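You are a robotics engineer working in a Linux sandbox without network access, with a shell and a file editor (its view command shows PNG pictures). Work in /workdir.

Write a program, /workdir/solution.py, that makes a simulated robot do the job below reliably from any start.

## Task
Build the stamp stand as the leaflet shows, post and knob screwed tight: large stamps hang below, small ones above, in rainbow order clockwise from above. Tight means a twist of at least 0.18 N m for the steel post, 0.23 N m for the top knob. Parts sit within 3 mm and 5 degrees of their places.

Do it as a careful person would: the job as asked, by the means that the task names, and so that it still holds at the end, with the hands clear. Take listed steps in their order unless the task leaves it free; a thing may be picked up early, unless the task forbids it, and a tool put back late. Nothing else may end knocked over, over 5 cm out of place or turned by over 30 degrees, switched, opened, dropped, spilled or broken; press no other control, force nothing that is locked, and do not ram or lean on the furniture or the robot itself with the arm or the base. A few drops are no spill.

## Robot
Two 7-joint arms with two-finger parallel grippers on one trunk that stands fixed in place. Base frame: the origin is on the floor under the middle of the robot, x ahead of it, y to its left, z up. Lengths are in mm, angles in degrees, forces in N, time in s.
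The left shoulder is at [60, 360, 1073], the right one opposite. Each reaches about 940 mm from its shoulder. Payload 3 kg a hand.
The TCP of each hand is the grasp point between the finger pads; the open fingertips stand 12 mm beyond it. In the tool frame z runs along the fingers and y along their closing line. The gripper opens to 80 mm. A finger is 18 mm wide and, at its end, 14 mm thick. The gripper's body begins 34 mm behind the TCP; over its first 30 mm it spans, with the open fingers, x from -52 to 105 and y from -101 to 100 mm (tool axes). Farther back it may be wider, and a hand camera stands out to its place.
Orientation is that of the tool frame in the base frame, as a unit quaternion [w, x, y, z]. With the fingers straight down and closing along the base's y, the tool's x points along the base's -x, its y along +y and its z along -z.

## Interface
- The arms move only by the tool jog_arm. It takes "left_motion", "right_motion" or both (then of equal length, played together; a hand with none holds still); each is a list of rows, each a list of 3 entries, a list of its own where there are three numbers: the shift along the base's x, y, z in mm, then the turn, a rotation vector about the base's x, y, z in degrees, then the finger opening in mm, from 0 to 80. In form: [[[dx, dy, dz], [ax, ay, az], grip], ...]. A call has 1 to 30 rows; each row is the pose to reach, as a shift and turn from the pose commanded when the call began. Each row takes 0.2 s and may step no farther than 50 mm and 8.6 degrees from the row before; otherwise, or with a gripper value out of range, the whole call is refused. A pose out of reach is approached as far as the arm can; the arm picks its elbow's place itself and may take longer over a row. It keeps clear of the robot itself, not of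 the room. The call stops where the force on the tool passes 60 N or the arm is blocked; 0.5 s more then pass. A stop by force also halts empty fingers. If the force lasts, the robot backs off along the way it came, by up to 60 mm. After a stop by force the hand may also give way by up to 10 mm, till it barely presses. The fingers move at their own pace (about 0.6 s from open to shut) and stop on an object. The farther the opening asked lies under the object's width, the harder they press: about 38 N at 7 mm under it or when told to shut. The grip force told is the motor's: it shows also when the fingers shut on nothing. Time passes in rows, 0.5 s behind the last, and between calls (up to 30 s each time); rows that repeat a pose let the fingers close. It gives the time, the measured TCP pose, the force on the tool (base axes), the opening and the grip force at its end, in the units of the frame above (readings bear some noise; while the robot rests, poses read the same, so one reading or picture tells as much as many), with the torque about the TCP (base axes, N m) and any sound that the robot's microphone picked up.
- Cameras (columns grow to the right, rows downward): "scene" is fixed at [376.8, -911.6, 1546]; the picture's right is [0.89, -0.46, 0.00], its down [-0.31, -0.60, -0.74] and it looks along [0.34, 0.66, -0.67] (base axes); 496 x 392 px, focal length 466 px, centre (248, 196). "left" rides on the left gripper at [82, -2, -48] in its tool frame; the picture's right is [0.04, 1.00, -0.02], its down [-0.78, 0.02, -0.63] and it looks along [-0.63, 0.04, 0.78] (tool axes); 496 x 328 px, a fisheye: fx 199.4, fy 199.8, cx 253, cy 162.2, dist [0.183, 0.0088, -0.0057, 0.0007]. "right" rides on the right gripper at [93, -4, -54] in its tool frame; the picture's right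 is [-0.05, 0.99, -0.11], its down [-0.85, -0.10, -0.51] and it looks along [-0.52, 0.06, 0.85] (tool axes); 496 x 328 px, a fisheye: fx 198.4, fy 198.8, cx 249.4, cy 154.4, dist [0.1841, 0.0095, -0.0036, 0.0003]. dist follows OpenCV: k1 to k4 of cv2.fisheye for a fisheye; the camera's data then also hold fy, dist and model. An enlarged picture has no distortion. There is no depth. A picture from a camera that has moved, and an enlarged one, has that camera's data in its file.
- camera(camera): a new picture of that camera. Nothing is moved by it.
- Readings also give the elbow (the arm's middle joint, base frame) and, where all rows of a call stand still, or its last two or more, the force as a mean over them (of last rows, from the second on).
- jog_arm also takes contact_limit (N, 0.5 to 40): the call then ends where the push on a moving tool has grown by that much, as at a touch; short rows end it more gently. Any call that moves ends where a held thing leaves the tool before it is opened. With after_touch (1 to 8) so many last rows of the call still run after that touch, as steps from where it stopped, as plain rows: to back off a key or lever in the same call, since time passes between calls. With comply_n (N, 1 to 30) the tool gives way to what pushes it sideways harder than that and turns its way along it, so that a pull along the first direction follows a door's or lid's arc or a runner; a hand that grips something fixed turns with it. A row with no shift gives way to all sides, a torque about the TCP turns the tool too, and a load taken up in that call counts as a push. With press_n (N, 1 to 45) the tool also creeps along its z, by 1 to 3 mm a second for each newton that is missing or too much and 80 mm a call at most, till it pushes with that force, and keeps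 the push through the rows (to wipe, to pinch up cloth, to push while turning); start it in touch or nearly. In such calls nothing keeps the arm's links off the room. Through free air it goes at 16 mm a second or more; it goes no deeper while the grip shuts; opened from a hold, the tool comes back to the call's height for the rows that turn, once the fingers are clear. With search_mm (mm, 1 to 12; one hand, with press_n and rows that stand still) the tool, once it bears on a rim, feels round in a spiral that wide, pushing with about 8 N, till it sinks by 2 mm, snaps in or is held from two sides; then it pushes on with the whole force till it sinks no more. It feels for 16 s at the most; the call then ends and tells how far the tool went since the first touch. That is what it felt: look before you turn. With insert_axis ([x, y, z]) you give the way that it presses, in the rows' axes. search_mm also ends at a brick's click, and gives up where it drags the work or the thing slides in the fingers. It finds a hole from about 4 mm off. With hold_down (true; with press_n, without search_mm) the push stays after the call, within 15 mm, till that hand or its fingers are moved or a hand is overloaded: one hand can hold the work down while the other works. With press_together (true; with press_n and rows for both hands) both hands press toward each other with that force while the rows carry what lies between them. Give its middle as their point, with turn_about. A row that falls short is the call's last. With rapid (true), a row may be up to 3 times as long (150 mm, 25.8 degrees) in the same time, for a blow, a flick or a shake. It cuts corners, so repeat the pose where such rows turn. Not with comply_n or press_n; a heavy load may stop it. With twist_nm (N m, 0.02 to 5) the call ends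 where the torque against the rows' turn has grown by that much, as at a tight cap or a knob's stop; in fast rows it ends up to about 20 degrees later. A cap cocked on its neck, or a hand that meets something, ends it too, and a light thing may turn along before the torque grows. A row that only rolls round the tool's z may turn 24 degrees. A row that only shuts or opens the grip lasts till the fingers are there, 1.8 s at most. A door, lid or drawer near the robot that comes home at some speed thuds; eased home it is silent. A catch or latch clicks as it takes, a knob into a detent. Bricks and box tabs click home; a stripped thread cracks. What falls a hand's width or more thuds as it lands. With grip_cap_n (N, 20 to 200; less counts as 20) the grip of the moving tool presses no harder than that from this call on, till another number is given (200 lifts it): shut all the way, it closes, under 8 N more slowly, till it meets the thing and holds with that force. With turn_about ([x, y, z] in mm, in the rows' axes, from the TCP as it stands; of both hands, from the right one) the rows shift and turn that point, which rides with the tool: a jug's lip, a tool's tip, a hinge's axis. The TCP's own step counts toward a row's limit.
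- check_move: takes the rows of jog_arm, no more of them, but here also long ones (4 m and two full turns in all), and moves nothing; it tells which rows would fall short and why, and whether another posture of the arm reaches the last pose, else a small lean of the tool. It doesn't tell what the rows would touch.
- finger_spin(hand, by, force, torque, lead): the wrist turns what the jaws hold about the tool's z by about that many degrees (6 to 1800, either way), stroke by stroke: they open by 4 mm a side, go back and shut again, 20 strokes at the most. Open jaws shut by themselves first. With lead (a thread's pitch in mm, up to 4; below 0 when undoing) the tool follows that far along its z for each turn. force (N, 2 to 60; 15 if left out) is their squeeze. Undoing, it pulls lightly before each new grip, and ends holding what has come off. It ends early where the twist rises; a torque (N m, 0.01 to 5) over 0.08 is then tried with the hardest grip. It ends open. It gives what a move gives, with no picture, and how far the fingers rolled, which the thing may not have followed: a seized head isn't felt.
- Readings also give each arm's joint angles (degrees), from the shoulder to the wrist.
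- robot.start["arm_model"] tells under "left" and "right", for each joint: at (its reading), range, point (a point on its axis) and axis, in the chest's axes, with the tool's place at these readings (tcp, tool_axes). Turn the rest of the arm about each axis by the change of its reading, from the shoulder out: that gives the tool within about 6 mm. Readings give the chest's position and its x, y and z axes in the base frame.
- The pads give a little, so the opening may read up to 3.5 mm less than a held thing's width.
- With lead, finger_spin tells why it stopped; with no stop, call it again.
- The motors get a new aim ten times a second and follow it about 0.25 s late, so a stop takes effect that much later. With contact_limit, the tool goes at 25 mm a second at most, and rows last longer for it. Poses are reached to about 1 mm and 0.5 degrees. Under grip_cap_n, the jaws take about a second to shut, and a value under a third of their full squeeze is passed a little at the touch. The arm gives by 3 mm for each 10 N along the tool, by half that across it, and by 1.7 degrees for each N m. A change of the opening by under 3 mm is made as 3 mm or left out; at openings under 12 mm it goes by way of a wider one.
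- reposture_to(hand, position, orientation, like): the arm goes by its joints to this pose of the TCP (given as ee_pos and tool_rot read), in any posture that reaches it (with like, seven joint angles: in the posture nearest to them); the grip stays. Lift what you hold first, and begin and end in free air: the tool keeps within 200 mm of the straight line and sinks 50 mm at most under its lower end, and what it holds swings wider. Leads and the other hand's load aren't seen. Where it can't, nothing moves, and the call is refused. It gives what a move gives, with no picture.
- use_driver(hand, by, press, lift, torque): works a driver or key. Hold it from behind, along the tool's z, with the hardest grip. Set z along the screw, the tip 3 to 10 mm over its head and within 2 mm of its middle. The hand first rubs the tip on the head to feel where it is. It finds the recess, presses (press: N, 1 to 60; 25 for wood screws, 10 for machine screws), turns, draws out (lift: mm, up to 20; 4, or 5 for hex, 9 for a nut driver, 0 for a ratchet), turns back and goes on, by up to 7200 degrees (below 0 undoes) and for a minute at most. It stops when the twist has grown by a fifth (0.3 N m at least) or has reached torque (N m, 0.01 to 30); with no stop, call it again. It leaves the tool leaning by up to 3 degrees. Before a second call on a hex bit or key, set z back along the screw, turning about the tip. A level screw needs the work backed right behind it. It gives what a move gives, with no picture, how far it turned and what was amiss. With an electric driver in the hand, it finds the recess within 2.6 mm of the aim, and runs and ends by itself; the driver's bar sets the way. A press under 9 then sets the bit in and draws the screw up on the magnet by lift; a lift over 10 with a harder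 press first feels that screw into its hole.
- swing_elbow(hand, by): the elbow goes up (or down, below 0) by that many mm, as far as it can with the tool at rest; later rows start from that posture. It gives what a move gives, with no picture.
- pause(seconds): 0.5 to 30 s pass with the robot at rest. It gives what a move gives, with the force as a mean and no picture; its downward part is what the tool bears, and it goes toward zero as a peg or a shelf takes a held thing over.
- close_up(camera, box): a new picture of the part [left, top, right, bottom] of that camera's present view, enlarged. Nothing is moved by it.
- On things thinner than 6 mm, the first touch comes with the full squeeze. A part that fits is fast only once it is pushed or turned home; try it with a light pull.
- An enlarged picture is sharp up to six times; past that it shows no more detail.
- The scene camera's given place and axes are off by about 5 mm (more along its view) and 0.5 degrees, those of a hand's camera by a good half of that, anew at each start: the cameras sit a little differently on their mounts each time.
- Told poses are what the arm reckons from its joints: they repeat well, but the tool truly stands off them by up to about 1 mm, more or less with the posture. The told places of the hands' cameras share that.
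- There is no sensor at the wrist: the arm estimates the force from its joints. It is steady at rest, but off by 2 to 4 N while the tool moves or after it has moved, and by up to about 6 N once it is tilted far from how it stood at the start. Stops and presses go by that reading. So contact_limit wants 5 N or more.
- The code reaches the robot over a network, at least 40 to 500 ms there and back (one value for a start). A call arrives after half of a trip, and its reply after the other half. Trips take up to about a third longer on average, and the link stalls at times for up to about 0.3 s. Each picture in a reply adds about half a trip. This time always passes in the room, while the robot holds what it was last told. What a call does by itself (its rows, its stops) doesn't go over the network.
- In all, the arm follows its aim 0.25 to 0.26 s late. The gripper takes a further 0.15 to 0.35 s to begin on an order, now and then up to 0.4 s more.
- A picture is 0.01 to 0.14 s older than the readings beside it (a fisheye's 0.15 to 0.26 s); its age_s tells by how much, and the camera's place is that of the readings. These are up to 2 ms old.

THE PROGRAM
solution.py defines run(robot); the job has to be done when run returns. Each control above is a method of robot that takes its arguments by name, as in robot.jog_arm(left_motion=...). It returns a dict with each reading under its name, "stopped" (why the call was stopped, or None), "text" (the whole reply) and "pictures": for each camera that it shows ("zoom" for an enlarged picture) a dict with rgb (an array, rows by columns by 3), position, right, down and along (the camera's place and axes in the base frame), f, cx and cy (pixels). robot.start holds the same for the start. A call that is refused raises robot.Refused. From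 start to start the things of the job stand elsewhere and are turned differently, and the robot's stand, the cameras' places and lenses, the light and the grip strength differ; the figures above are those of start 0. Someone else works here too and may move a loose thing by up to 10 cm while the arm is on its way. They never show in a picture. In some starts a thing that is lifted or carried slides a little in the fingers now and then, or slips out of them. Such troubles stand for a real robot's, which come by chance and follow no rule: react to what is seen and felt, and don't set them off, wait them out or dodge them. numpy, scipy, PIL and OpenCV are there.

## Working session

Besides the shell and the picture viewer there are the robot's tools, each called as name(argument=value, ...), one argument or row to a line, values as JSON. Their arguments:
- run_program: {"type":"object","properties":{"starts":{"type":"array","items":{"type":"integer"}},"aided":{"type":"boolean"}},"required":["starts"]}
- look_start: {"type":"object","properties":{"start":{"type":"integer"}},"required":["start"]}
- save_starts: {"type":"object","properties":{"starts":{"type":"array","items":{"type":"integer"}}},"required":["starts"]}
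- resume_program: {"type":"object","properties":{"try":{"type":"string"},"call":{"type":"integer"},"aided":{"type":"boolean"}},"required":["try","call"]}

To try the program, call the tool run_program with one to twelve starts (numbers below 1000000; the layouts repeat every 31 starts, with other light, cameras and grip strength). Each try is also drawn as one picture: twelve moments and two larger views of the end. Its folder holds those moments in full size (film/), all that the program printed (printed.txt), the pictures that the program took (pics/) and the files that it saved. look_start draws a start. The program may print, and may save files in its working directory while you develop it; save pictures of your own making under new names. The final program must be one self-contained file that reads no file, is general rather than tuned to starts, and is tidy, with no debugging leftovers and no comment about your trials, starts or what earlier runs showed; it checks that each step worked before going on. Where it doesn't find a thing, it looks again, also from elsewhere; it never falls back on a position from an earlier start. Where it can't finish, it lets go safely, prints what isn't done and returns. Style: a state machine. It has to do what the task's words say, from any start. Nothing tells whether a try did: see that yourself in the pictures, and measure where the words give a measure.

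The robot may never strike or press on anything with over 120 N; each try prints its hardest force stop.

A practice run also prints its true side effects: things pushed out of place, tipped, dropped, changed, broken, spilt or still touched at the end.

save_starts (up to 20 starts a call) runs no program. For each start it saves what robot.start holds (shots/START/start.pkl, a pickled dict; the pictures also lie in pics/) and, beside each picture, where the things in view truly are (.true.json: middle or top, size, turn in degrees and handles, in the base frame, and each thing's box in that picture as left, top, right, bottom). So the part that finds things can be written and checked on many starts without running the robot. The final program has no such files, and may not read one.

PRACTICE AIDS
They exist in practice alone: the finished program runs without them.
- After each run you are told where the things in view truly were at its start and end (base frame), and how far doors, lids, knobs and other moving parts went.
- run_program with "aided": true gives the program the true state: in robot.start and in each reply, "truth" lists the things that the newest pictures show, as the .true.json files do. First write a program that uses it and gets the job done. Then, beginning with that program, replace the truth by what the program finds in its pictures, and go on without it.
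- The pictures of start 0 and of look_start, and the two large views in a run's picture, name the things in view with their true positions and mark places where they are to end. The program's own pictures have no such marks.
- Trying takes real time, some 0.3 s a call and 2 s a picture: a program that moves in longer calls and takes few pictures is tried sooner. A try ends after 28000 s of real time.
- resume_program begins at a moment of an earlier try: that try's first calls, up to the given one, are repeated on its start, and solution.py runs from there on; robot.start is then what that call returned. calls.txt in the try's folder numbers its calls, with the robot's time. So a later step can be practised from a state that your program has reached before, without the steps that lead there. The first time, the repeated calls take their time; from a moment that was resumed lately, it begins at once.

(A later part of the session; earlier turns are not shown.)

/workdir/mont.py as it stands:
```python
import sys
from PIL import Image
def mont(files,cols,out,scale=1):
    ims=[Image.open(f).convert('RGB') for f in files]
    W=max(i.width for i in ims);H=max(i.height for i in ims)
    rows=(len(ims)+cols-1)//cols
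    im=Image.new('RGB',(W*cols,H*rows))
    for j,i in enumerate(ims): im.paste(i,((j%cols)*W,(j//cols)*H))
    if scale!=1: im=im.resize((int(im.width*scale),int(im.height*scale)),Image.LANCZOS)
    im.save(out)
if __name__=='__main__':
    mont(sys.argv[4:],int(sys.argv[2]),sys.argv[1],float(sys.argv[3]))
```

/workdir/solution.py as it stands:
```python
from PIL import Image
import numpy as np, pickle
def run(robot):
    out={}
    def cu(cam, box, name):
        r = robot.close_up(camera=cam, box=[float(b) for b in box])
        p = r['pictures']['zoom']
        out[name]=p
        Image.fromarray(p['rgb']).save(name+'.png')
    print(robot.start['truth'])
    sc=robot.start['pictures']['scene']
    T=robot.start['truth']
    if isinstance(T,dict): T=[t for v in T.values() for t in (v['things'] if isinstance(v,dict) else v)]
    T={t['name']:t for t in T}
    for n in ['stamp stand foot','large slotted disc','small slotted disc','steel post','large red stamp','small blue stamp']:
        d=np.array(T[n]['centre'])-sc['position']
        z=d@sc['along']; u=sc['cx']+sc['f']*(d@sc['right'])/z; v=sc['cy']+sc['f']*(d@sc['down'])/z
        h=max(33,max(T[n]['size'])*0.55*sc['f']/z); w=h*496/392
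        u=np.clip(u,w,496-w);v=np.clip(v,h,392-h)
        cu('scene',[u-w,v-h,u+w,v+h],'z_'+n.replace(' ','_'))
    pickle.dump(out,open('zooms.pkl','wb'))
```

View /tmp/m.png

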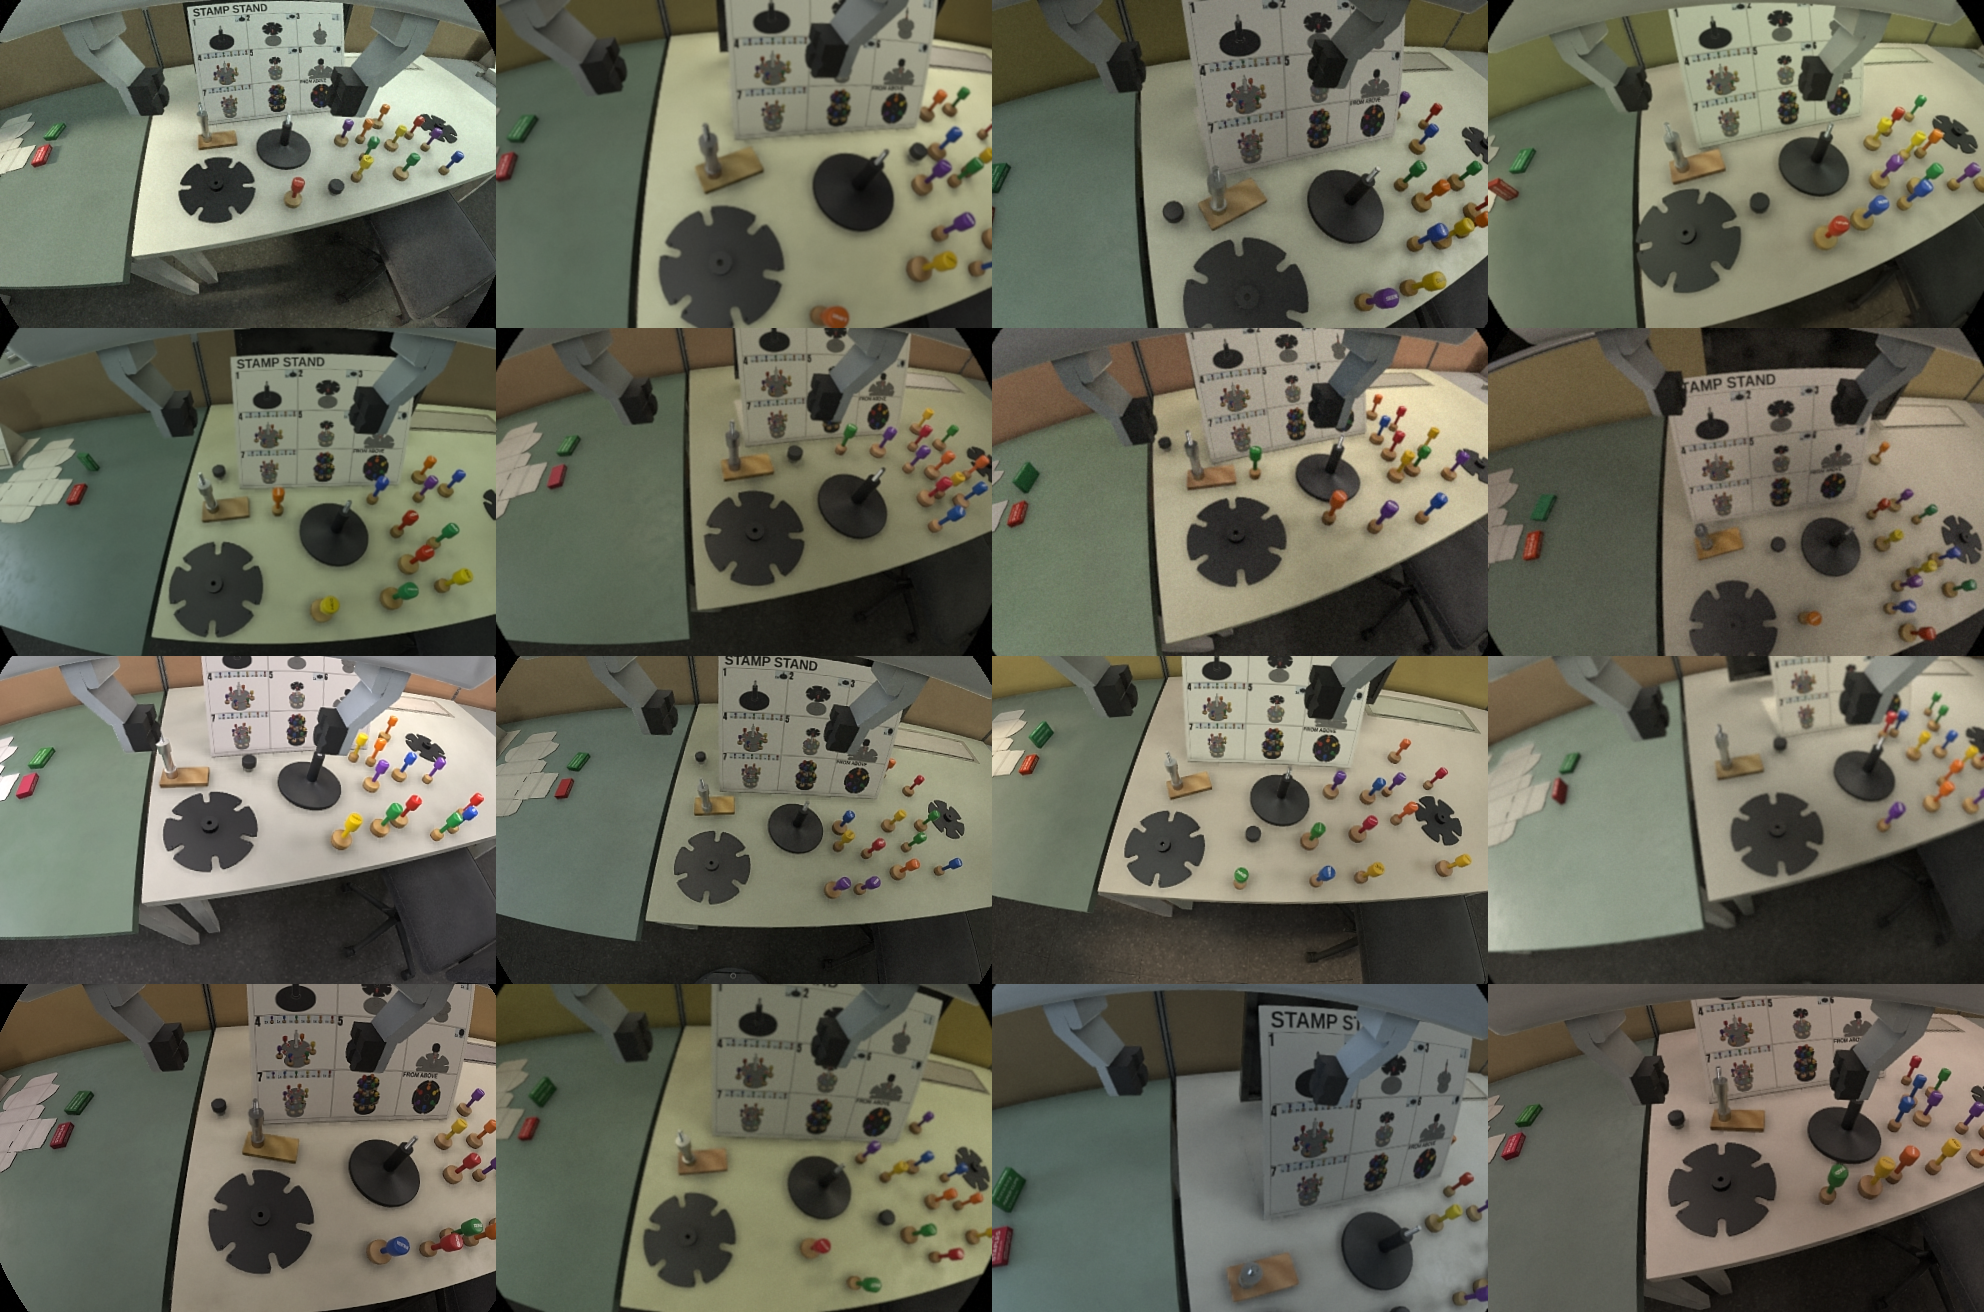

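```bash
mkdir -p /workdir/dev; cd /workdir/dev; cat > base.py <<'E'
import numpy as np, pickle, cv2
from PIL import Image
from scipy.spatial.transform import Rotation as Rot
A=lambda *a: np.array(a,float)
DOWN=np.diag([-1.,1.,-1.])
def rz(a): return Rot.from_euler('z',a,degrees=True).as_matrix()
def ry(a): return Rot.from_euler('y',a,degrees=True).as_matrix()
def rx(a): return Rot.from_euler('x',a,degrees=True).as_matrix()
def tool(yaw,tilt=0): return rz(yaw)@ry(-tilt)@DOWN
def rvec(R): return Rot.from_matrix(R).as_rotvec(degrees=True)
def quat(R):
    q=Rot.from_matrix(R).as_quat(); return [float(q[3]),*map(float,q[:3])]
class Bot:
    def __init__(s,robot):
        s.r=robot; s.st=dict(robot.start); s.pics={}; s.log=open('log.txt','w'); s.T={}; s.upd(robot.start)
    def upd(s,r):
        s.st.update(r)
        for t in r.get('truth') or []: s.T[t['name']]=t
        return r
    def call(s,name,**kw):
        r=getattr(s.r,name)(**kw)
        print('##',name,{k:(v if 'motion' not in k else (len(v),np.round(v[-1][0],1).tolist(),np.round(v[-1][1],1).tolist(),v[-1][2])) for k,v in kw.items()},file=s.log)
        h=kw.get('hand') or ('left' if 'left_motion' in kw else 'right')
        o='right' if h=='left' else 'left'
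        print('   ',' | '.join(l.replace(h+'_','') for l in r['text'].split('\n') if not l.startswith(('chest',o+'_',h+'_elbow',h+'_tool_rot'))),'STOP=',r.get('stopped'),file=s.log,flush=True)
        return s.upd(r)
    def note(s,*a): print('>>',*a,file=s.log,flush=True)
    def p(s,h): return np.array(s.st[h+'_ee_pos'],float)
    def R(s,h):
        q=s.st[h+'_tool_rot']; return Rot.from_quat([*q[1:],q[0]]).as_matrix()
    def gap(s,h): return s.st[h+'_finger_gap']
    g={'left':80.,'right':80.}
    def jog(s,h,rows,**kw):
        rows=[[list(map(float,a)),list(map(float,b)),float(c)] for a,b,c in rows]
        s.g[h]=rows[-1][2]
        return s.call('jog_arm',**{h+'_motion':rows},**kw)
    def go(s,h,p=None,R=None,g=None,step=35,astep=7.5,**kw):
        d=np.zeros(3) if p is None else np.array(p)-s.p(h)
        w=np.zeros(3) if R is None else rvec(R@s.R(h).T)
        g=s.g[h] if g is None else g
        n=int(max(1,np.ceil(np.linalg.norm(d)/step),np.ceil(np.linalg.norm(w)/astep)))
        n=min(n,30)
        return s.jog(h,[(d*(i+1)/n,w*(i+1)/n,g) for i in range(n)],**kw)
    def by(s,h,d,**kw): return s.go(h,s.p(h)+np.array(d),**kw)
    def grip(s,h,g,**kw): return s.jog(h,[((0,0,0),(0,0,0),g)]*2,**kw)
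    def keep(s,name,p,cam):
        p=dict(p); p['cam']=cam
        p['poses']={h:(s.p(h),s.R(h),s.gap(h),s.st[h+'_joint angles']) for h in('left','right')}
        s.pics[name]=p; Image.fromarray(p['rgb']).save(name+'.png'); pickle.dump(s.pics,open('pics.pkl','wb'))
        return p
    def cam(s,cam,name):
        return s.keep(name,s.upd(s.r.camera(camera=cam))['pictures'][cam],cam)
    def zoom(s,cam,box,name):
        return s.keep(name,s.upd(s.r.close_up(camera=cam,box=[float(b) for b in box]))['pictures']['zoom'],cam)
    def scene(s,c,half,name):
        if not hasattr(s,'sc'): s.sc=s.r.start['pictures'].get('scene') or s.cam('scene','sc')
        sc=s.sc; d=np.array(c)-sc['position']
        z=d@sc['along']; u=sc['cx']+sc['f']*(d@sc['right'])/z; v=sc['cy']+sc['f']*(d@sc['down'])/z
        h=min(195,max(33,half*sc['f']/z)); w=h*496/392
        u=np.clip(u,w,496-w);v=np.clip(v,h,392-h)
        return s.zoom('scene',[u-w,v-h,u+w,v+h],name)
def project(p,X):
    d=np.asarray(X,float)-p['position']
    x,y,z=d@p['right'],d@p['down'],d@p['along']
    if p.get('model')=='fisheye':
        r=np.hypot(x,y)+1e-12; t=np.arctan2(r,z); k=p['dist']; t2=t*t
        m=t*(1+t2*(k[0]+t2*(k[1]+t2*(k[2]+t2*k[3]))))/r
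    else: m=1/z
    return np.stack([p['cx']+p['f']*x*m,p['cy']+p.get('fy',p['f'])*y*m],-1)
E
cat > e1.py <<'E'
def run(robot):
    b=Bot(robot)
    sc=robot.start['pictures']['scene']
    P=A(430,-560,920)
    d=P-sc['position']; az=np.degrees(np.arctan2(d[1],d[0]))
    b.note(sc['position'],az)
    for i,y in enumerate([az-90,az,az+90]):
        b.go('right',P,tool(y),g=[80,35,35][i]); b.go('right',P,tool(y))
        b.scene(P+A(0,0,110),170,f'h{i}')
        b.scene(P+A(0,0,25),70,f'k{i}')
    b.go('right',P,tool(0))
    b.cam('right','r0')
    b.zoom('right',[150,180,350,312],'r1')
    b.zoom('right',[0,0,248,164],'r2')
    b.zoom('right',[200,100,283,155],'r3')
    b.zoom('right',[200,100,283,183],'r4')
    b.zoom('right',[0,0,496,328],'r5')
    r=b.call('check_move',right_motion=[[[300,0,0],[0,0,0],80],[[600,0,0],[0,0,0],80]])
    b.note({k:v for k,v in r.items() if k!='text'})
    r=b.call('check_move',right_motion=[[[0,0,0],[0,0,-90],80],[[0,0,0],[0,0,-170],80]])
    r=b.call('check_move',right_motion=[[[0,0,0],[0,0,90],80],[[0,0,0],[0,0,150],80]])
    for k in range(4): b.by('right',[0.3,0,0])
    for k in range(3): b.by('right',[0,-0.3,0])
    b.call('reposture_to',hand='right',position=[600,-350,1000],orientation=quat(tool(150)))
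    b.note([k for k in b.st])
E
cat base.py e1.py > ../solution.py
```

```text
(no output)
```

run_program(
  starts=[4],
  aided=true,
)

```text
start 4: the program ran to its end; ended at 26 s after 30 calls; force stops 0; side effects: none; picture: runs/004_start4/film.png
truly, at the start (base frame, mm): stamp stand foot middle [512.0, -200.0, 806.0], turned -96.0 degrees; large slotted disc middle [404.0, 33.0, 757.0], turned 33.0 degrees; large red stamp middle [436.0, -338.0, 786.0], turned -77.0 degrees; large orange stamp middle [664.0, -464.0, 786.0], turned -28.0 degrees; large yellow stamp middle [362.0, -155.0, 786.0], turned 179.0 degrees; large green stamp middle [376.0, -284.0, 786.0], turned -96.0 degrees; large blue stamp middle [619.0, -524.0, 786.0], turned -95.0 degrees; large purple stamp middle [388.0, -630.0, 786.0], turned -57.0 degrees; small slotted disc middle [553.0, -703.0, 757.0], turned -153.0 degrees; small red stamp middle [508.0, -338.0, 786.0], turned -80.0 degrees; small orange stamp middle [566.0, -84.0, 786.0], turned -3.0 degrees; small yellow stamp middle [389.0, -396.0, 786.0], turned -177.0 degrees; small green stamp middle [477.0, -415.0, 786.0], turned -156.0 degrees; small blue stamp middle [595.0, -308.0, 786.0], turned 137.0 degrees; small purple stamp middle [598.0, -432.0, 786.0], turned -161.0 degrees; steel post middle [566.0, 59.0, 819.0], turned -7.0 degrees
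truly, at the end (base frame, mm): stamp stand foot middle [512.0, -200.0, 806.0], turned -96.0 degrees; large slotted disc middle [404.0, 33.0, 757.0], turned 33.0 degrees; large red stamp middle [436.0, -338.0, 786.0], turned -77.0 degrees; large orange stamp middle [664.0, -464.0, 786.0], turned -28.0 degrees; large yellow stamp middle [362.0, -155.0, 786.0], turned 179.0 degrees; large green stamp middle [376.0, -284.0, 786.0], turned -96.0 degrees; large blue stamp middle [619.0, -524.0, 786.0], turned -95.0 degrees; large purple stamp middle [388.0, -630.0, 786.0], turned -57.0 degrees; small slotted disc middle [553.0, -703.0, 757.0], turned -153.0 degrees; small red stamp middle [508.0, -338.0, 786.0], turned -80.0 degrees; small orange stamp middle [566.0, -84.0, 786.0], turned -3.0 degrees; small yellow stamp middle [389.0, -396.0, 786.0], turned -177.0 degrees; small green stamp middle [477.0, -415.0, 786.0], turned -156.0 degrees; small blue stamp middle [595.0, -308.0, 786.0], turned 137.0 degrees; small purple stamp middle [598.0, -432.0, 786.0], turned -161.0 degrees; steel post middle [566.0, 59.0, 819.0], turned -7.0 degrees
```

```bash
cd /workdir; R=runs/004_start4; cut -c1-420 $R/log.txt; python3 - <<'E'
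import sys; sys.path.insert(0,'dev')
from base import *
P=pickle.load(open('runs/004_start4/pics.pkl','rb'))
for n in ['r0','r1','r2','r3','r4','r5']:
    print(n,{k:(v if k!='rgb' else v.shape) for k,v in P[n].items() if k not in('poses','position','down','cam')})
ims=[]
for n in ['h0','h1','h2','k0','k1','k2']:
    p=P[n]; im=cv2.resize(np.clip(p['rgb']*1.5,0,255).astype('uint8'),None,fx=1.3,fy=1.3); t,R,_,_=p['poses']['right']
    ax=1 if n[1]=='1' else 0
    st=50 if n[0]=='h' else 20
    for a in range(-200,201,st):
        for z in range(-300,61,st):
            X=np.zeros(3);X[ax]=a;X[2]=z
            u=project(p,t+R@X)*1.3
            cv2.circle(im,(int(u[0]),int(u[1])),2,(255,0,0) if a==0 or z==0 else (0,255,0),-1)
    ims.append(im)
Image.fromarray(np.vstack([np.hstack(ims[:3]),np.hstack(ims[3:])])).save('/tmp/m.png')
E
```

```text
>> [ -289.1 -1408.3  1127.4] 49.71220922741975
## jog_arm {'right_motion': (6, [16.3, -96.9, -93.9], [0.0, 0.0, -40.4], 80.0)}
    time: 1.8 | ee_pos: [429.2, -560.3, 920.0] | ft_force: [-0.1, 1.4, -0.3] | moment: [-0.09, 0.02, -0.04] | finger_gap: 80.0 | grasp_force: 0.0 | joint angles: [-27.3, -6.4, -1.3, 151.8, 0.1, 34.7, 11.9] | right joints allow a turn about the tool's z of: [110.0, -220.0] STOP= None
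## jog_arm {'right_motion': (1, [0.8, 0.3, 0.0], [-0.3, -0.0, 0.3], 80.0)}
    time: 2.5 | ee_pos: [430.8, -560.0, 919.7] | ft_force: [0.4, 1.1, -1.1] | moment: [-0.1, 0.07, -0.09] | finger_gap: 80.0 | grasp_force: 0.0 | joint angles: [-27.3, -6.2, -1.0, 151.5, -0.8, 34.8, 12.3] | right joints allow a turn about the tool's z of: [110.0, -220.0] STOP= None
## jog_arm {'right_motion': (12, [-0.8, 0.0, 0.3], [0.5, -0.1, 89.7], 35.0)}
    time: 5.9 | ee_pos: [430.2, -560.4, 919.8] | ft_force: [-0.8, 0.4, 0.9] | moment: [-0.16, -0.09, 0.07] | finger_gap: 34.8 | grasp_force: 0.1 | joint angles: [-20.3, -6.4, -8.4, 151.6, -0.9, 34.9, -77.9] | right joints allow a turn about the tool's z of: [200.0, -130.0] STOP= None
## jog_arm {'right_motion': (1, [-0.2, 0.4, 0.2], [-0.5, 0.0, -0.2], 35.0)}
    time: 6.7 | ee_pos: [429.3, -559.4, 919.8] | ft_force: [-0.4, 0.1, -0.1] | moment: [0.03, -0.15, 0.04] | finger_gap: 34.8 | grasp_force: 0.0 | joint angles: [-20.4, -6.6, -8.1, 152.1, -2.1, 34.3, -76.6] | right joints allow a turn about the tool's z of: [200.0, -130.0] STOP= None
## jog_arm {'right_motion': (12, [0.7, -0.6, 0.2], [0.2, 0.2, 89.9], 35.0)}
    time: 10.0 | ee_pos: [430.6, -560.5, 920.4] | ft_force: [-1.5, -0.7, 0.9] | moment: [-0.01, -0.14, 0.01] | finger_gap: 34.8 | grasp_force: 0.0 | joint angles: [-13.1, -6.6, -15.7, 151.6, -3.5, 34.8, -165.5] | right joints allow a turn about the tool's z of: [290.0, -40.0] STOP= None
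## jog_arm {'right_motion': (1, [-0.6, 0.5, -0.4], [0.2, -0.2, 0.1], 35.0)}
    time: 10.8 | ee_pos: [429.4, -559.8, 920.1] | ft_force: [-1.5, -0.6, 0.6] | moment: [0.09, -0.25, 0.07] | finger_gap: 34.8 | grasp_force: 0.0 | joint angles: [-13.0, -6.8, -15.9, 151.9, -2.7, 34.6, -166.1] | right joints allow a turn about the tool's z of: [290.0, -40.0] STOP= None
## jog_arm {'right_motion': (19, [0.6, -0.2, -0.1], [0.1, 0.3, -139.5], 35.0)}
    time: 15.5 | ee_pos: [430.2, -560.2, 920.2] | ft_force: [2.0, 1.9, 0.8] | moment: [-0.17, 0.24, 0.07] | finger_gap: 34.8 | grasp_force: 0.0 | joint angles: [-22.2, -6.5, -6.3, 151.8, -1.4, 34.6, -26.9] | right joints allow a turn about the tool's z of: [150.0, -180.0] STOP= None
## check_move {'right_motion': (2, [600, 0, 0], [0, 0, 0], 80)}
    right hand would fall short: row 2 (row 2: the arm is stretched; short by 190.0 mm and 0.0 degrees; no clear posture reaches the last pose from here) STOP= None
>> {'stopped': None, 'right hand would fall short': 'row 2 (row 2: the arm is stretched; short by 190.0 mm and 0.0 degrees; no clear posture reaches the last pose from here)', 'truth': [{'name': 'stamp stand foot', 'centre': [512.0, -200.0, 806.0], 'size': [144.0, 144.0, 116.0], 'yaw': -96.0, 'tilt': 0, 'foot_top_z': [748.0, 865.0]}, {'name': 'large slotted disc', 'centre': [404.0, 33.0, 757.0], 'size': [178.0, 176.0
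## check_move {'right_motion': (2, [0, 0, 0], [0, 0, -170], 80)}
    every row is in reach STOP= None
## check_move {'right_motion': (2, [0, 0, 0], [0, 0, 150], 80)}
    every row is in reach STOP= None
## jog_arm {'right_motion': (1, [0.3, 0.0, 0.0], [0.0, 0.0, 0.0], 35.0)}
    time: 17.9 | ee_pos: [431.0, -559.4, 920.5] | ft_force: [2.2, 1.6, 0.5] | moment: [-0.16, 0.26, 0.04] | finger_gap: 34.8 | grasp_force: 0.0 | joint angles: [-22.1, -6.5, -6.3, 151.7, -1.4, 34.6, -27.0] | right joints allow a turn about the tool's z of: [150.0, -180.0] STOP= None
## jog_arm {'right_motion': (1, [0.3, 0.0, 0.0], [0.0, 0.0, 0.0], 35.0)}
    time: 18.6 | ee_pos: [430.9, -559.4, 920.4] | ft_force: [2.2, 1.7, 0.5] | moment: [-0.19, 0.25, 0.03] | finger_gap: 34.8 | grasp_force: 0.0 | joint angles: [-22.1, -6.4, -6.3, 151.7, -1.4, 34.6, -27.0] | right joints allow a turn about the tool's z of: [150.0, -180.0] STOP= None
## jog_arm {'right_motion': (1, [0.3, 0.0, 0.0], [0.0, 0.0, 0.0], 35.0)}
    time: 19.4 | ee_pos: [430.9, -559.4, 920.5] | ft_force: [2.0, 1.8, 0.7] | moment: [-0.2, 0.22, 0.04] | finger_gap: 34.8 | grasp_force: 0.0 | joint angles: [-22.1, -6.4, -6.3, 151.7, -1.4, 34.6, -27.0] | right joints allow a turn about the tool's z of: [150.0, -180.0] STOP= None
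## jog_arm {'right_motion': (1, [0.3, 0.0, 0.0], [0.0, 0.0, 0.0], 35.0)}
    time: 20.2 | ee_pos: [431.6, -560.0, 920.5] | ft_force: [1.9, 1.3, 0.9] | moment: [-0.09, 0.21, 0.02] | finger_gap: 34.8 | grasp_force: 0.1 | joint angles: [-22.1, -6.3, -6.3, 151.6, -1.4, 34.7, -27.1] | right joints allow a turn about the tool's z of: [150.0, -180.0] STOP= None
## jog_arm {'right_motion': (1, [0.0, -0.3, 0.0], [0.0, 0.0, 0.0], 35.0)}
    time: 20.9 | ee_pos: [431.5, -560.0, 920.6] | ft_force: [1.9, 1.3, 0.8] | moment: [-0.09, 0.2, 0.02] | finger_gap: 34.8 | grasp_force: 0.1 | joint angles: [-22.1, -6.3, -6.3, 151.6, -1.4, 34.7, -27.1] | right joints allow a turn about the tool's z of: [150.0, -180.0] STOP= None
## jog_arm {'right_motion': (1, [0.0, -0.3, 0.0], [0.0, 0.0, 0.0], 35.0)}
    time: 21.7 | ee_pos: [431.5, -560.0, 920.6] | ft_force: [1.9, 1.3, 0.8] | moment: [-0.09, 0.21, 0.03] | finger_gap: 34.8 | grasp_force: 0.1 | joint angles: [-22.1, -6.3, -6.3, 151.6, -1.4, 34.7, -27.1] | right joints allow a turn about the tool's z of: [150.0, -180.0] STOP= None
## jog_arm {'right_motion': (1, [0.0, -0.3, 0.0], [0.0, 0.0, 0.0], 35.0)}
    time: 22.5 | ee_pos: [431.5, -560.0, 920.6] | ft_force: [1.9, 1.3, 0.7] | moment: [-0.09, 0.19, 0.03] | finger_gap: 34.8 | grasp_force: 0.1 | joint angles: [-22.1, -6.3, -6.3, 151.6, -1.4, 34.7, -27.1] | right joints allow a turn about the tool's z of: [150.0, -180.0] STOP= None
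## reposture_to {'hand': 'right', 'position': [600, -350, 1000], 'orientation': [0.0, 0.9659258262890682, -0.2588190451025207, 0.0]}
    time: 26.1 | ee_pos: [600.1, -350.0, 1000.3] | ft_force: [-0.3, 0.6, 1.4] | moment: [-0.12, -0.09, -0.04] | finger_gap: 34.8 | grasp_force: 0.1 | joint angles: [-4.5, 3.4, 5.6, 125.4, -0.3, 51.2, -148.9] STOP= None
>> ['stopped', 'text', 'time', 'left_ee_pos', 'left_tool_rot', 'left_ft_force', 'left_moment', 'left_finger_gap', 'left_grasp_force', 'left_joint angles', 'left_elbow', 'right_ee_pos', 'right_tool_rot', 'right_ft_force', 'right_moment', 'right_finger_gap', 'right_grasp_force', 'right_joint angles', 'right_elbow', 'chest position', 'chest axes', 'truth', 'pictures', 'arm_model', "right joints allow a turn about the to
r0 {'right': array([0.0643, 0.9977, 0.0186]), 'along': array([ 0.5426, -0.0192, -0.8398]), 'f': 204.3, 'cx': 259.7, 'cy': 156.2, 'fy': 204.7, 'dist': array([ 0.1637,  0.0044, -0.0026,  0.001 ]), 'model': 'fisheye', 'age_s': 0.21, 'rgb': (328, 496, 3)}
r1 {'right': array([0.063 , 0.9978, 0.0187]), 'along': array([ 0.5426, -0.0185, -0.8398]), 'f': 431.3, 'cx': 274.3, 'cy': 28.0, 'age_s': 0.191, 'rgb': (496, 496, 3)}
r2 {'right': array([0.0623, 0.9978, 0.0186]), 'along': array([ 0.5427, -0.0182, -0.8397]), 'f': 225.5, 'cx': 483.5, 'cy': 483.5, 'age_s': 0.211, 'rgb': (496, 496, 3)}
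r3 {'right': array([0.0621, 0.9979, 0.0186]), 'along': array([ 0.5427, -0.0181, -0.8397]), 'f': 1191.5, 'cx': 358.0, 'cy': 419.4, 'age_s': 0.199, 'rgb': (496, 496, 3)}
r4 {'right': array([0.0621, 0.9979, 0.0186]), 'along': array([ 0.5427, -0.018 , -0.8397]), 'f': 1191.5, 'cx': 358.0, 'cy': 336.4, 'age_s': 0.196, 'rgb': (496, 496, 3)}
r5 {'right': array([0.062 , 0.9979, 0.0186]), 'along': array([ 0.5427, -0.018 , -0.8397]), 'f': 115.7, 'cx': 247.8, 'cy': 247.8, 'age_s': 0.203, 'rgb': (496, 496, 3)}
```

View /tmp/m.png

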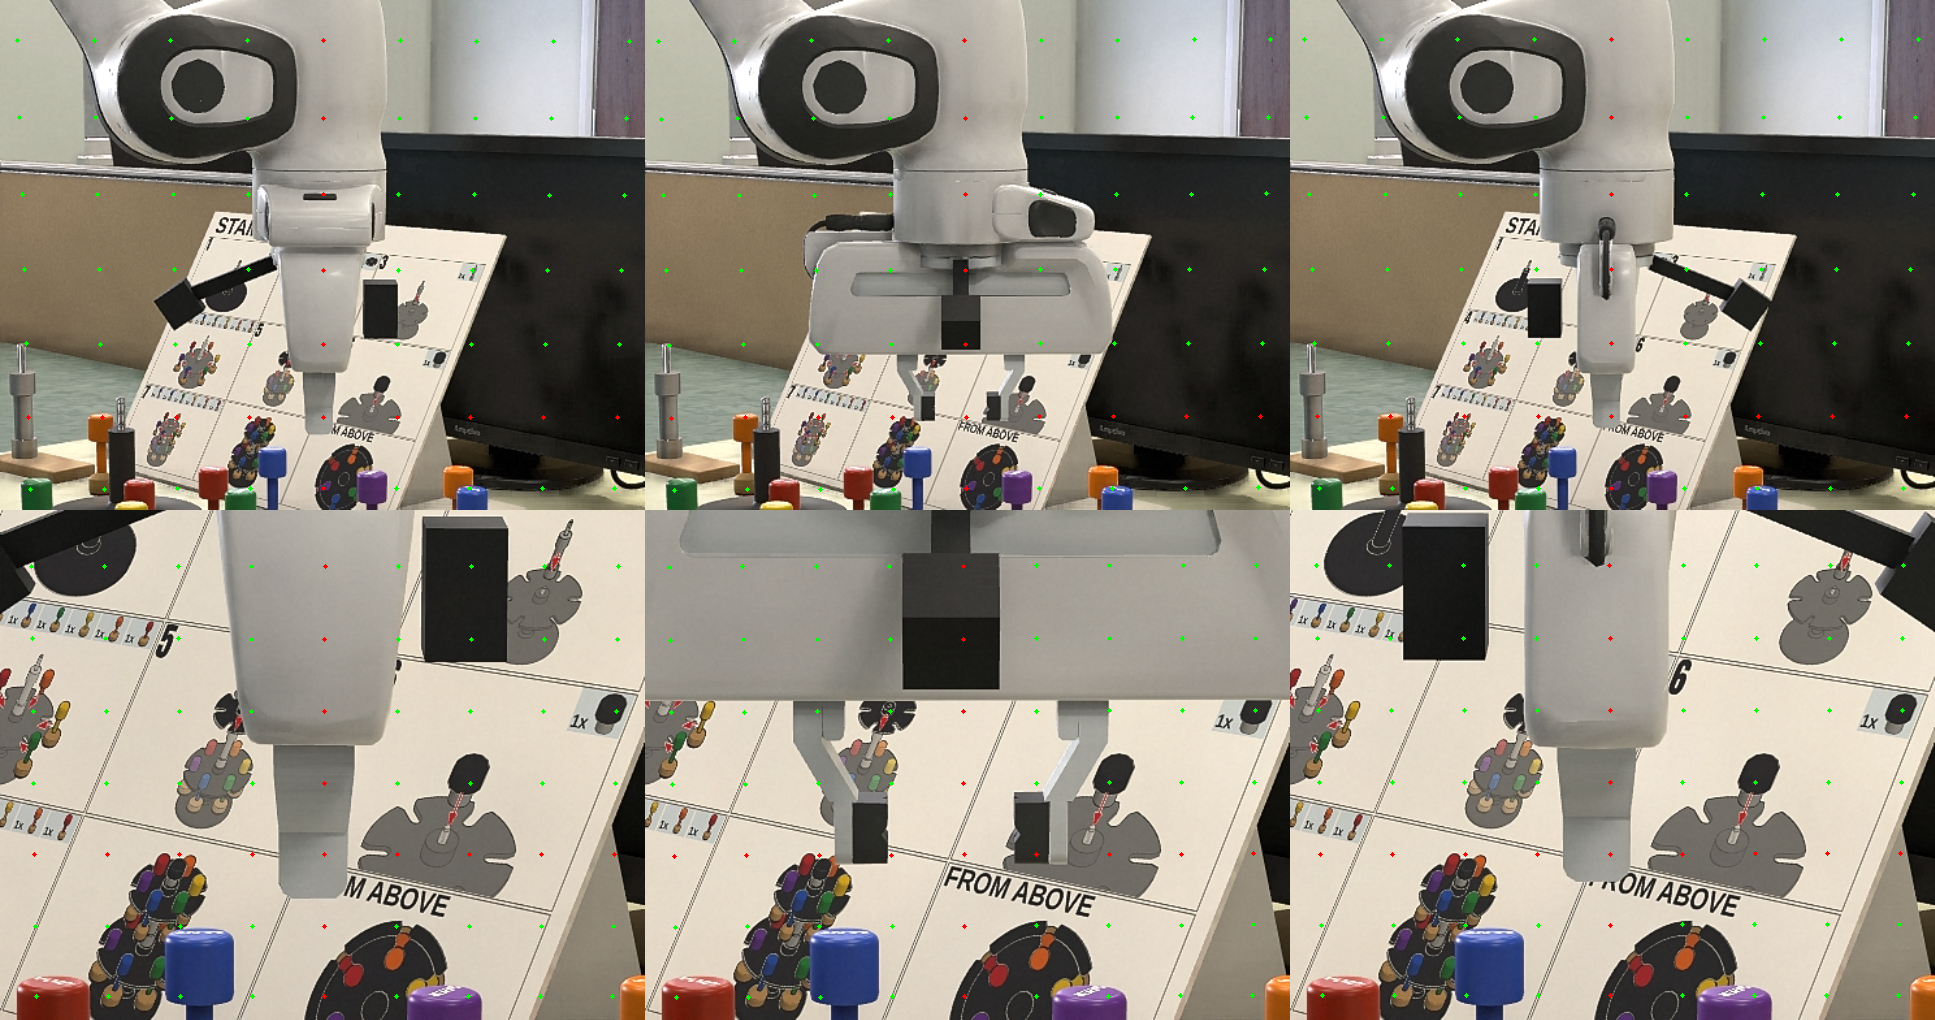

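```bash
cd /workdir/dev; python3 - <<'E'
s=open('base.py').read()
s=s.replace("""h+'_tool_rot'))""","""h+'_tool_rot',h+' joints allow'))""")
s=s.replace("""        return s.call('jog_arm',**{h+'_motion':rows},**kw)
""","""        p,R=s.cmd(h)
        r=s.call('jog_arm',**{h+'_motion':rows},**kw)
        if not r['stopped'] and not({'press_n','comply_n'}&set(kw)): s.c[h]=(p+rows[-1][0],Rot.from_rotvec(rows[-1][1],degrees=True).as_matrix()@R)
        return r
    c={}
    def cmd(s,h): return s.c.get(h) or (s.p(h),s.R(h))
""")
s=s.replace("""        o='right' if""","""        if name not in('check_move','pause'): s.c.pop(h,None)
        o='right' if""")
s=s.replace("np.array(p)-s.p(h)","np.array(p)-s.cmd(h)[0]").replace("rvec(R@s.R(h).T)","rvec(R@s.cmd(h)[1].T)").replace("s.go(h,s.p(h)+np.array(d)","s.go(h,s.cmd(h)[0]+np.array(d)")
s=s.replace("    def p(s,h):","""    def tr(s,*ns):
        for n in ns:
            t=s.T.get(n)
            if t: s.note(n,t['centre'],'yaw',t['yaw'],'tilt',t['tilt'],t['foot_top_z'],{k:v for k,v in t.items() if k not in('name','centre','yaw','tilt','foot_top_z','size')})
    def p(s,h):""")
open('base.py','w').write(s)
E
cat > e2.py <<'E'
F,LD,PO='stamp stand foot','large slotted disc','steel post'
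def run(robot):
    b=Bot(robot); T=dict(b.T); h='left'
    s=T[LD]['size'][0]/168; z0=T[F]['foot_top_z'][0]
    f=A(*T[F]['centre'][:2],z0); d=A(*T[LD]['centre'][:2],z0)
    zg=4*s+13.5
    b.go(h,d+A(0,0,70),tool(0),g=50)
    b.cam(h,'a0')
    b.go(h,d+A(0,0,zg),step=12)
    b.grip(h,0)
    b.go(h,d+A(0,0,150),step=25)
    b.cam(h,'a1')
    b.go(h,f+A(0,0,150))
    b.go(h,f+A(0,0,110*s+zg+4),step=8)
    b.scene(f+A(0,0,110),70,'a2'); b.tr(F,LD)
    b.by(h,[0,0,-40],step=5,contact_limit=6)
    b.scene(f+A(0,0,110),70,'a3'); b.tr(F,LD)
    if b.p(h)[2]>z0+100*s+zg:
        b.jog(h,[((0,0,0),(0,0,0),0)]*5,press_n=10,search_mm=4)
    b.scene(f+A(0,0,110),70,'a4'); b.tr(F,LD)
    b.grip(h,50)
    b.by(h,[0,0,100])
    b.scene(f+A(0,0,100),30,'a5'); b.tr(F,LD)
    p=A(*T[PO]['centre'][:2],T[PO]['foot_top_z'][0]); zg=80*s
    b.go(h,p+A(0,0,160))
    b.go(h,p+A(0,0,zg),step=12)
    b.grip(h,0)
    b.scene(p+A(0,0,70),70,'a6')
    b.by(h,[0,0,30],step=6)
    b.scene(p+A(0,0,30),30,'a7')
    b.go(h,p+A(0,0,zg+130))
    b.cam(h,'a8')
    b.go(h,f+A(0,0,zg+140))
    b.go(h,f+A(0,0,zg+110*s+4),step=8)
    b.scene(f+A(0,0,110),30,'a9'); b.cam('scene','x'); b.tr(F,LD,PO)
    b.by(h,[0,0,-20],step=3,contact_limit=5)
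    b.scene(f+A(0,0,110),30,'b0'); b.cam('scene','x'); b.tr(F,LD,PO)
    b.call('finger_spin',hand=h,by=720,lead=1.25,torque=0.25)
    b.scene(f+A(0,0,110),30,'b1'); b.cam('scene','x'); b.tr(F,LD,PO)
E
cat base.py e2.py > ../solution.py
```

```text
(no output)
```

run_program(
  starts=[1],
  aided=true,
)

```text
start 1: the program ran to its end; ended at 71 s after 33 calls; force stops 0; side effects: the hand isn't clear of stamp post; picture: runs/005_start1/film.png
truly, at the start (base frame, mm): stamp stand foot middle [610.0, -168.0, 798.0], turned -122.0 degrees; large slotted disc middle [517.0, 55.0, 749.0], turned -77.0 degrees; large red stamp middle [480.0, -417.0, 778.0], turned 72.0 degrees; large orange stamp middle [771.0, -421.0, 778.0], turned -112.0 degrees; large yellow stamp middle [467.0, -234.0, 778.0], turned 45.0 degrees; large green stamp middle [787.0, -512.0, 778.0], turned 14.0 degrees; large blue stamp middle [669.0, -384.0, 778.0], turned -89.0 degrees; large purple stamp middle [602.0, -305.0, 778.0], turned -128.0 degrees; small slotted disc middle [535.0, -589.0, 749.0], turned -159.0 degrees; small red stamp middle [707.0, -571.0, 778.0], turned 144.0 degrees; small orange stamp middle [436.0, -68.0, 778.0], turned -120.0 degrees; small yellow stamp middle [618.0, -443.0, 778.0], turned 119.0 degrees; small green stamp middle [601.0, -389.0, 778.0], turned -156.0 degrees; small blue stamp middle [442.0, -350.0, 778.0], turned 109.0 degrees; small purple stamp middle [512.0, -299.0, 778.0], turned -160.0 degrees; steel post middle [658.0, 59.0, 810.0], turned -132.0 degrees
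truly, at the end (base frame, mm): stamp stand foot middle [610.0, -168.0, 798.0], turned -122.0 degrees; large slotted disc middle [610.0, -168.0, 834.0], turned -67.0 degrees; large red stamp middle [480.0, -417.0, 778.0], turned 72.0 degrees; large orange stamp middle [771.0, -421.0, 778.0], turned -112.0 degrees; large yellow stamp middle [467.0, -234.0, 778.0], turned 45.0 degrees; large green stamp middle [787.0, -512.0, 778.0], turned 14.0 degrees; large blue stamp middle [669.0, -384.0, 778.0], turned -89.0 degrees; large purple stamp middle [602.0, -305.0, 778.0], turned -128.0 degrees; small slotted disc middle [535.0, -589.0, 749.0], turned -159.0 degrees; small red stamp middle [707.0, -571.0, 778.0], turned 144.0 degrees; small orange stamp middle [436.0, -68.0, 778.0], turned -120.0 degrees; small yellow stamp middle [618.0, -443.0, 778.0], turned 119.0 degrees; small green stamp middle [601.0, -389.0, 778.0], turned -156.0 degrees; small blue stamp middle [442.0, -350.0, 778.0], turned 109.0 degrees; small purple stamp middle [512.0, -299.0, 778.0], turned -160.0 degrees; steel post middle [610.0, -168.0, 904.0], turned -136.0 degrees
```

```bash
cd /workdir; R=runs/005_start1; sed -e 's/| joint angles[^|]*\]//' -e 's/STOP= None//' $R/log.txt | cut -c1-520 | tail -n +5; python3 mont.py /tmp/m.png 4 0.85 $R/a?.png $R/b?.png
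```

```text
## jog_arm {'left_motion': (2, [0.0, 0.0, 0.0], [0.0, 0.0, 0.0], 0.0)}
    time: 5.2 | ee_pos: [517.4, 55.2, 758.7] | ft_force: [-0.6, 0.5, 0.4] | mean force: [-0.7, -0.21, 0.63] | moment: [-0.23, -0.05, 0.07] | finger_gap: 28.8 | grasp_force: 47.6  
## jog_arm {'left_motion': (6, [0.0, 0.0, 132.3], [0.0, 0.0, 0.0], 0.0)}
    time: 7.0 | ee_pos: [517.1, 55.0, 890.9] | ft_force: [1.1, 0.4, -2.6] | moment: [-0.11, 0.31, -0.06] | finger_gap: 28.8 | grasp_force: 47.9  
## jog_arm {'left_motion': (7, [93.0, -223.0, 0.0], [0.0, 0.0, 0.0], 0.0)}
    time: 9.2 | ee_pos: [610.2, -167.7, 890.6] | ft_force: [0.8, 1.2, -2.1] | moment: [-0.17, 0.03, -0.02] | finger_gap: 28.8 | grasp_force: 48.0  
## jog_arm {'left_motion': (2, [0.0, 0.0, -13.8], [0.0, 0.0, 0.0], 0.0)}
    time: 10.2 | ee_pos: [609.9, -167.9, 876.4] | ft_force: [0.6, 0.2, -1.7] | moment: [-0.08, 0.17, -0.04] | finger_gap: 28.8 | grasp_force: 48.0  
>> stamp stand foot [610.0, -168.0, 798.0] yaw -122.0 tilt 0 [741.0, 855.0] {}
>> large slotted disc [610.0, -168.0, 867.0] yaw -67.0 tilt 0 [859.0, 875.0] {}
## jog_arm {'left_motion': (8, [0.0, 0.0, -40.0], [0.0, 0.0, 0.0], 0.0), 'contact_limit': 6}
    time: 12.8 | ee_pos: [610.6, -168.2, 843.7] | ft_force: [-0.5, 0.7, -0.8] | moment: [-0.08, -0.04, -0.14] | finger_gap: 28.8 | grasp_force: 48.0  | stopped in row 8 (left hand): the force on the tool changed by as much as was asked; the commanded pose now lies on the row's line, as far along as the tool got STOP= stopped in row 8 (left hand): the force on the tool changed by as much as was asked; the commanded pose now lies on the row's line, as far along as the tool got
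>> stamp stand foot [610.0, -168.0, 798.0] yaw -122.0 tilt 0 [741.0, 855.0] {}
>> large slotted disc [611.0, -168.0, 834.0] yaw -67.0 tilt 0 [826.0, 843.0] {}
>> stamp stand foot [610.0, -168.0, 798.0] yaw -122.0 tilt 0 [741.0, 855.0] {}
>> large slotted disc [611.0, -168.0, 834.0] yaw -67.0 tilt 0 [826.0, 843.0] {}
## jog_arm {'left_motion': (2, [0.0, 0.0, 0.0], [0.0, 0.0, 0.0], 50.0)}
    time: 14.7 | ee_pos: [610.1, -168.0, 843.8] | ft_force: [0.5, 0.4, 1.3] | mean force: [0.19, 0.47, 1.03] | moment: [0.11, 0.15, 0.07] | finger_gap: 49.7 | grasp_force: 0.1  
## jog_arm {'left_motion': (3, [0.0, 0.0, 100.0], [0.0, 0.0, 0.0], 50.0)}
    time: 15.9 | ee_pos: [610.3, -167.8, 943.2] | ft_force: [0.2, 0.0, -0.3] | moment: [-0.1, 0.19, 0.04] | finger_gap: 49.7 | grasp_force: 0.1  
>> stamp stand foot [610.0, -168.0, 798.0] yaw -122.0 tilt 0 [741.0, 855.0] {}
>> large slotted disc [610.0, -168.0, 834.0] yaw -67.0 tilt 0 [826.0, 843.0] {}
## jog_arm {'left_motion': (7, [47.4, 227.2, -30.7], [0.0, 0.0, 0.0], 50.0)}
    time: 18.1 | ee_pos: [656.7, 58.5, 913.4] | ft_force: [0.0, -1.2, 0.3] | moment: [0.17, 0.14, 0.12] | finger_gap: 49.7 | grasp_force: 0.0  
## jog_arm {'left_motion': (7, [0.0, 0.0, -76.7], [0.0, 0.0, 0.0], 50.0)}
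    time: 20.1 | ee_pos: [657.4, 59.4, 836.6] | ft_force: [0.8, -0.8, 0.7] | moment: [0.17, 0.16, -0.11] | finger_gap: 49.7 | grasp_force: 0.1  
## jog_arm {'left_motion': (2, [0.0, 0.0, 0.0], [0.0, 0.0, 0.0], 0.0)}
    time: 21.6 | ee_pos: [657.2, 59.4, 836.5] | ft_force: [0.9, -0.8, 0.4] | mean force: [0.88, -0.87, 0.4] | moment: [0.25, 0.2, -0.1] | finger_gap: 25.4 | grasp_force: 47.5  
## jog_arm {'left_motion': (5, [0.0, 0.0, 30.0], [0.0, 0.0, 0.0], 0.0)}
    time: 23.2 | ee_pos: [657.2, 59.3, 858.1] | ft_force: [0.6, -0.5, -3.8] | moment: [0.2, 0.02, -0.33] | finger_gap: 7.7 | grasp_force: 48.2  | stopped in row 4 (left hand): the held thing left the tool; the commanded pose is now the measured one STOP= stopped in row 4 (left hand): the held thing left the tool; the commanded pose is now the measured one
## jog_arm {'left_motion': (4, [0.8, -0.3, 108.2], [0.0, 0.0, 0.0], 0.0)}
    time: 25.0 | ee_pos: [657.8, 59.3, 966.3] | ft_force: [1.2, -0.6, -3.7] | moment: [0.14, 0.53, -0.22] | finger_gap: 7.7 | grasp_force: 47.5  
## jog_arm {'left_motion': (7, [-48.0, -227.0, -2.0], [0.0, 0.0, 0.0], 0.0)}
    time: 27.2 | ee_pos: [610.1, -167.4, 963.9] | ft_force: [0.3, 0.0, -2.9] | moment: [-0.11, 0.12, -0.07] | finger_gap: 7.7 | grasp_force: 47.8  
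## jog_arm {'left_motion': (3, [0.0, 0.0, -21.4], [0.0, 0.0, 0.0], 0.0)}
    time: 28.4 | ee_pos: [609.8, -168.0, 948.1] | ft_force: [-2.1, 2.5, 4.8] | moment: [0.01, 0.16, -0.12] | finger_gap: 7.7 | grasp_force: 47.9  
>> stamp stand foot [610.0, -168.0, 798.0] yaw -122.0 tilt 0 [741.0, 855.0] {}
>> large slotted disc [610.0, -168.0, 834.0] yaw -67.0 tilt 0 [826.0, 843.0] {}
>> steel post [610.0, -168.0, 906.0] yaw -135.0 tilt 0 [849.0, 963.0] {}
## jog_arm {'left_motion': (7, [0.0, 0.0, -20.0], [0.0, 0.0, 0.0], 0.0), 'contact_limit': 5}
    time: 30.0 | ee_pos: [609.8, -168.0, 948.1] | ft_force: [-0.1, 0.4, -3.1] | moment: [-0.1, 0.05, -0.12] | finger_gap: 7.7 | grasp_force: 48.4  | stopped in row 3 (left hand): the force on the tool changed by as much as was asked; the commanded pose now lies on the row's line, as far along as the tool got STOP= stopped in row 3 (left hand): the force on the tool changed by as much as was asked; the commanded pose now lies on the row's line, as far along as the tool got
>> stamp stand foot [610.0, -168.0, 798.0] yaw -122.0 tilt 0 [741.0, 855.0] {}
>> large slotted disc [610.0, -168.0, 834.0] yaw -67.0 tilt 0 [826.0, 843.0] {}
>> steel post [610.0, -168.0, 906.0] yaw -135.0 tilt 0 [849.0, 963.0] {}
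## finger_spin {'hand': 'left', 'by': 720, 'lead': 1.25, 'torque': 0.25}
    time: 71.0 | ee_pos: [610.2, -168.2, 946.2] | ft_force: [0.8, 0.9, 0.6] | mean force: [0.85, 0.99, 0.54] | moment: [-0.16, 0.19, -0.1] | finger_gap: 14.6 | grasp_force: 0.0  | fingers rolled: 720.0 | strokes: 5 
>> stamp stand foot [610.0, -168.0, 798.0] yaw -122.0 tilt 0 [741.0, 855.0] {}
>> large slotted disc [610.0, -168.0, 834.0] yaw -67.0 tilt 0 [826.0, 843.0] {}
>> steel post [610.0, -168.0, 904.0] yaw -136.0 tilt 0 [846.0, 961.0] {}
```

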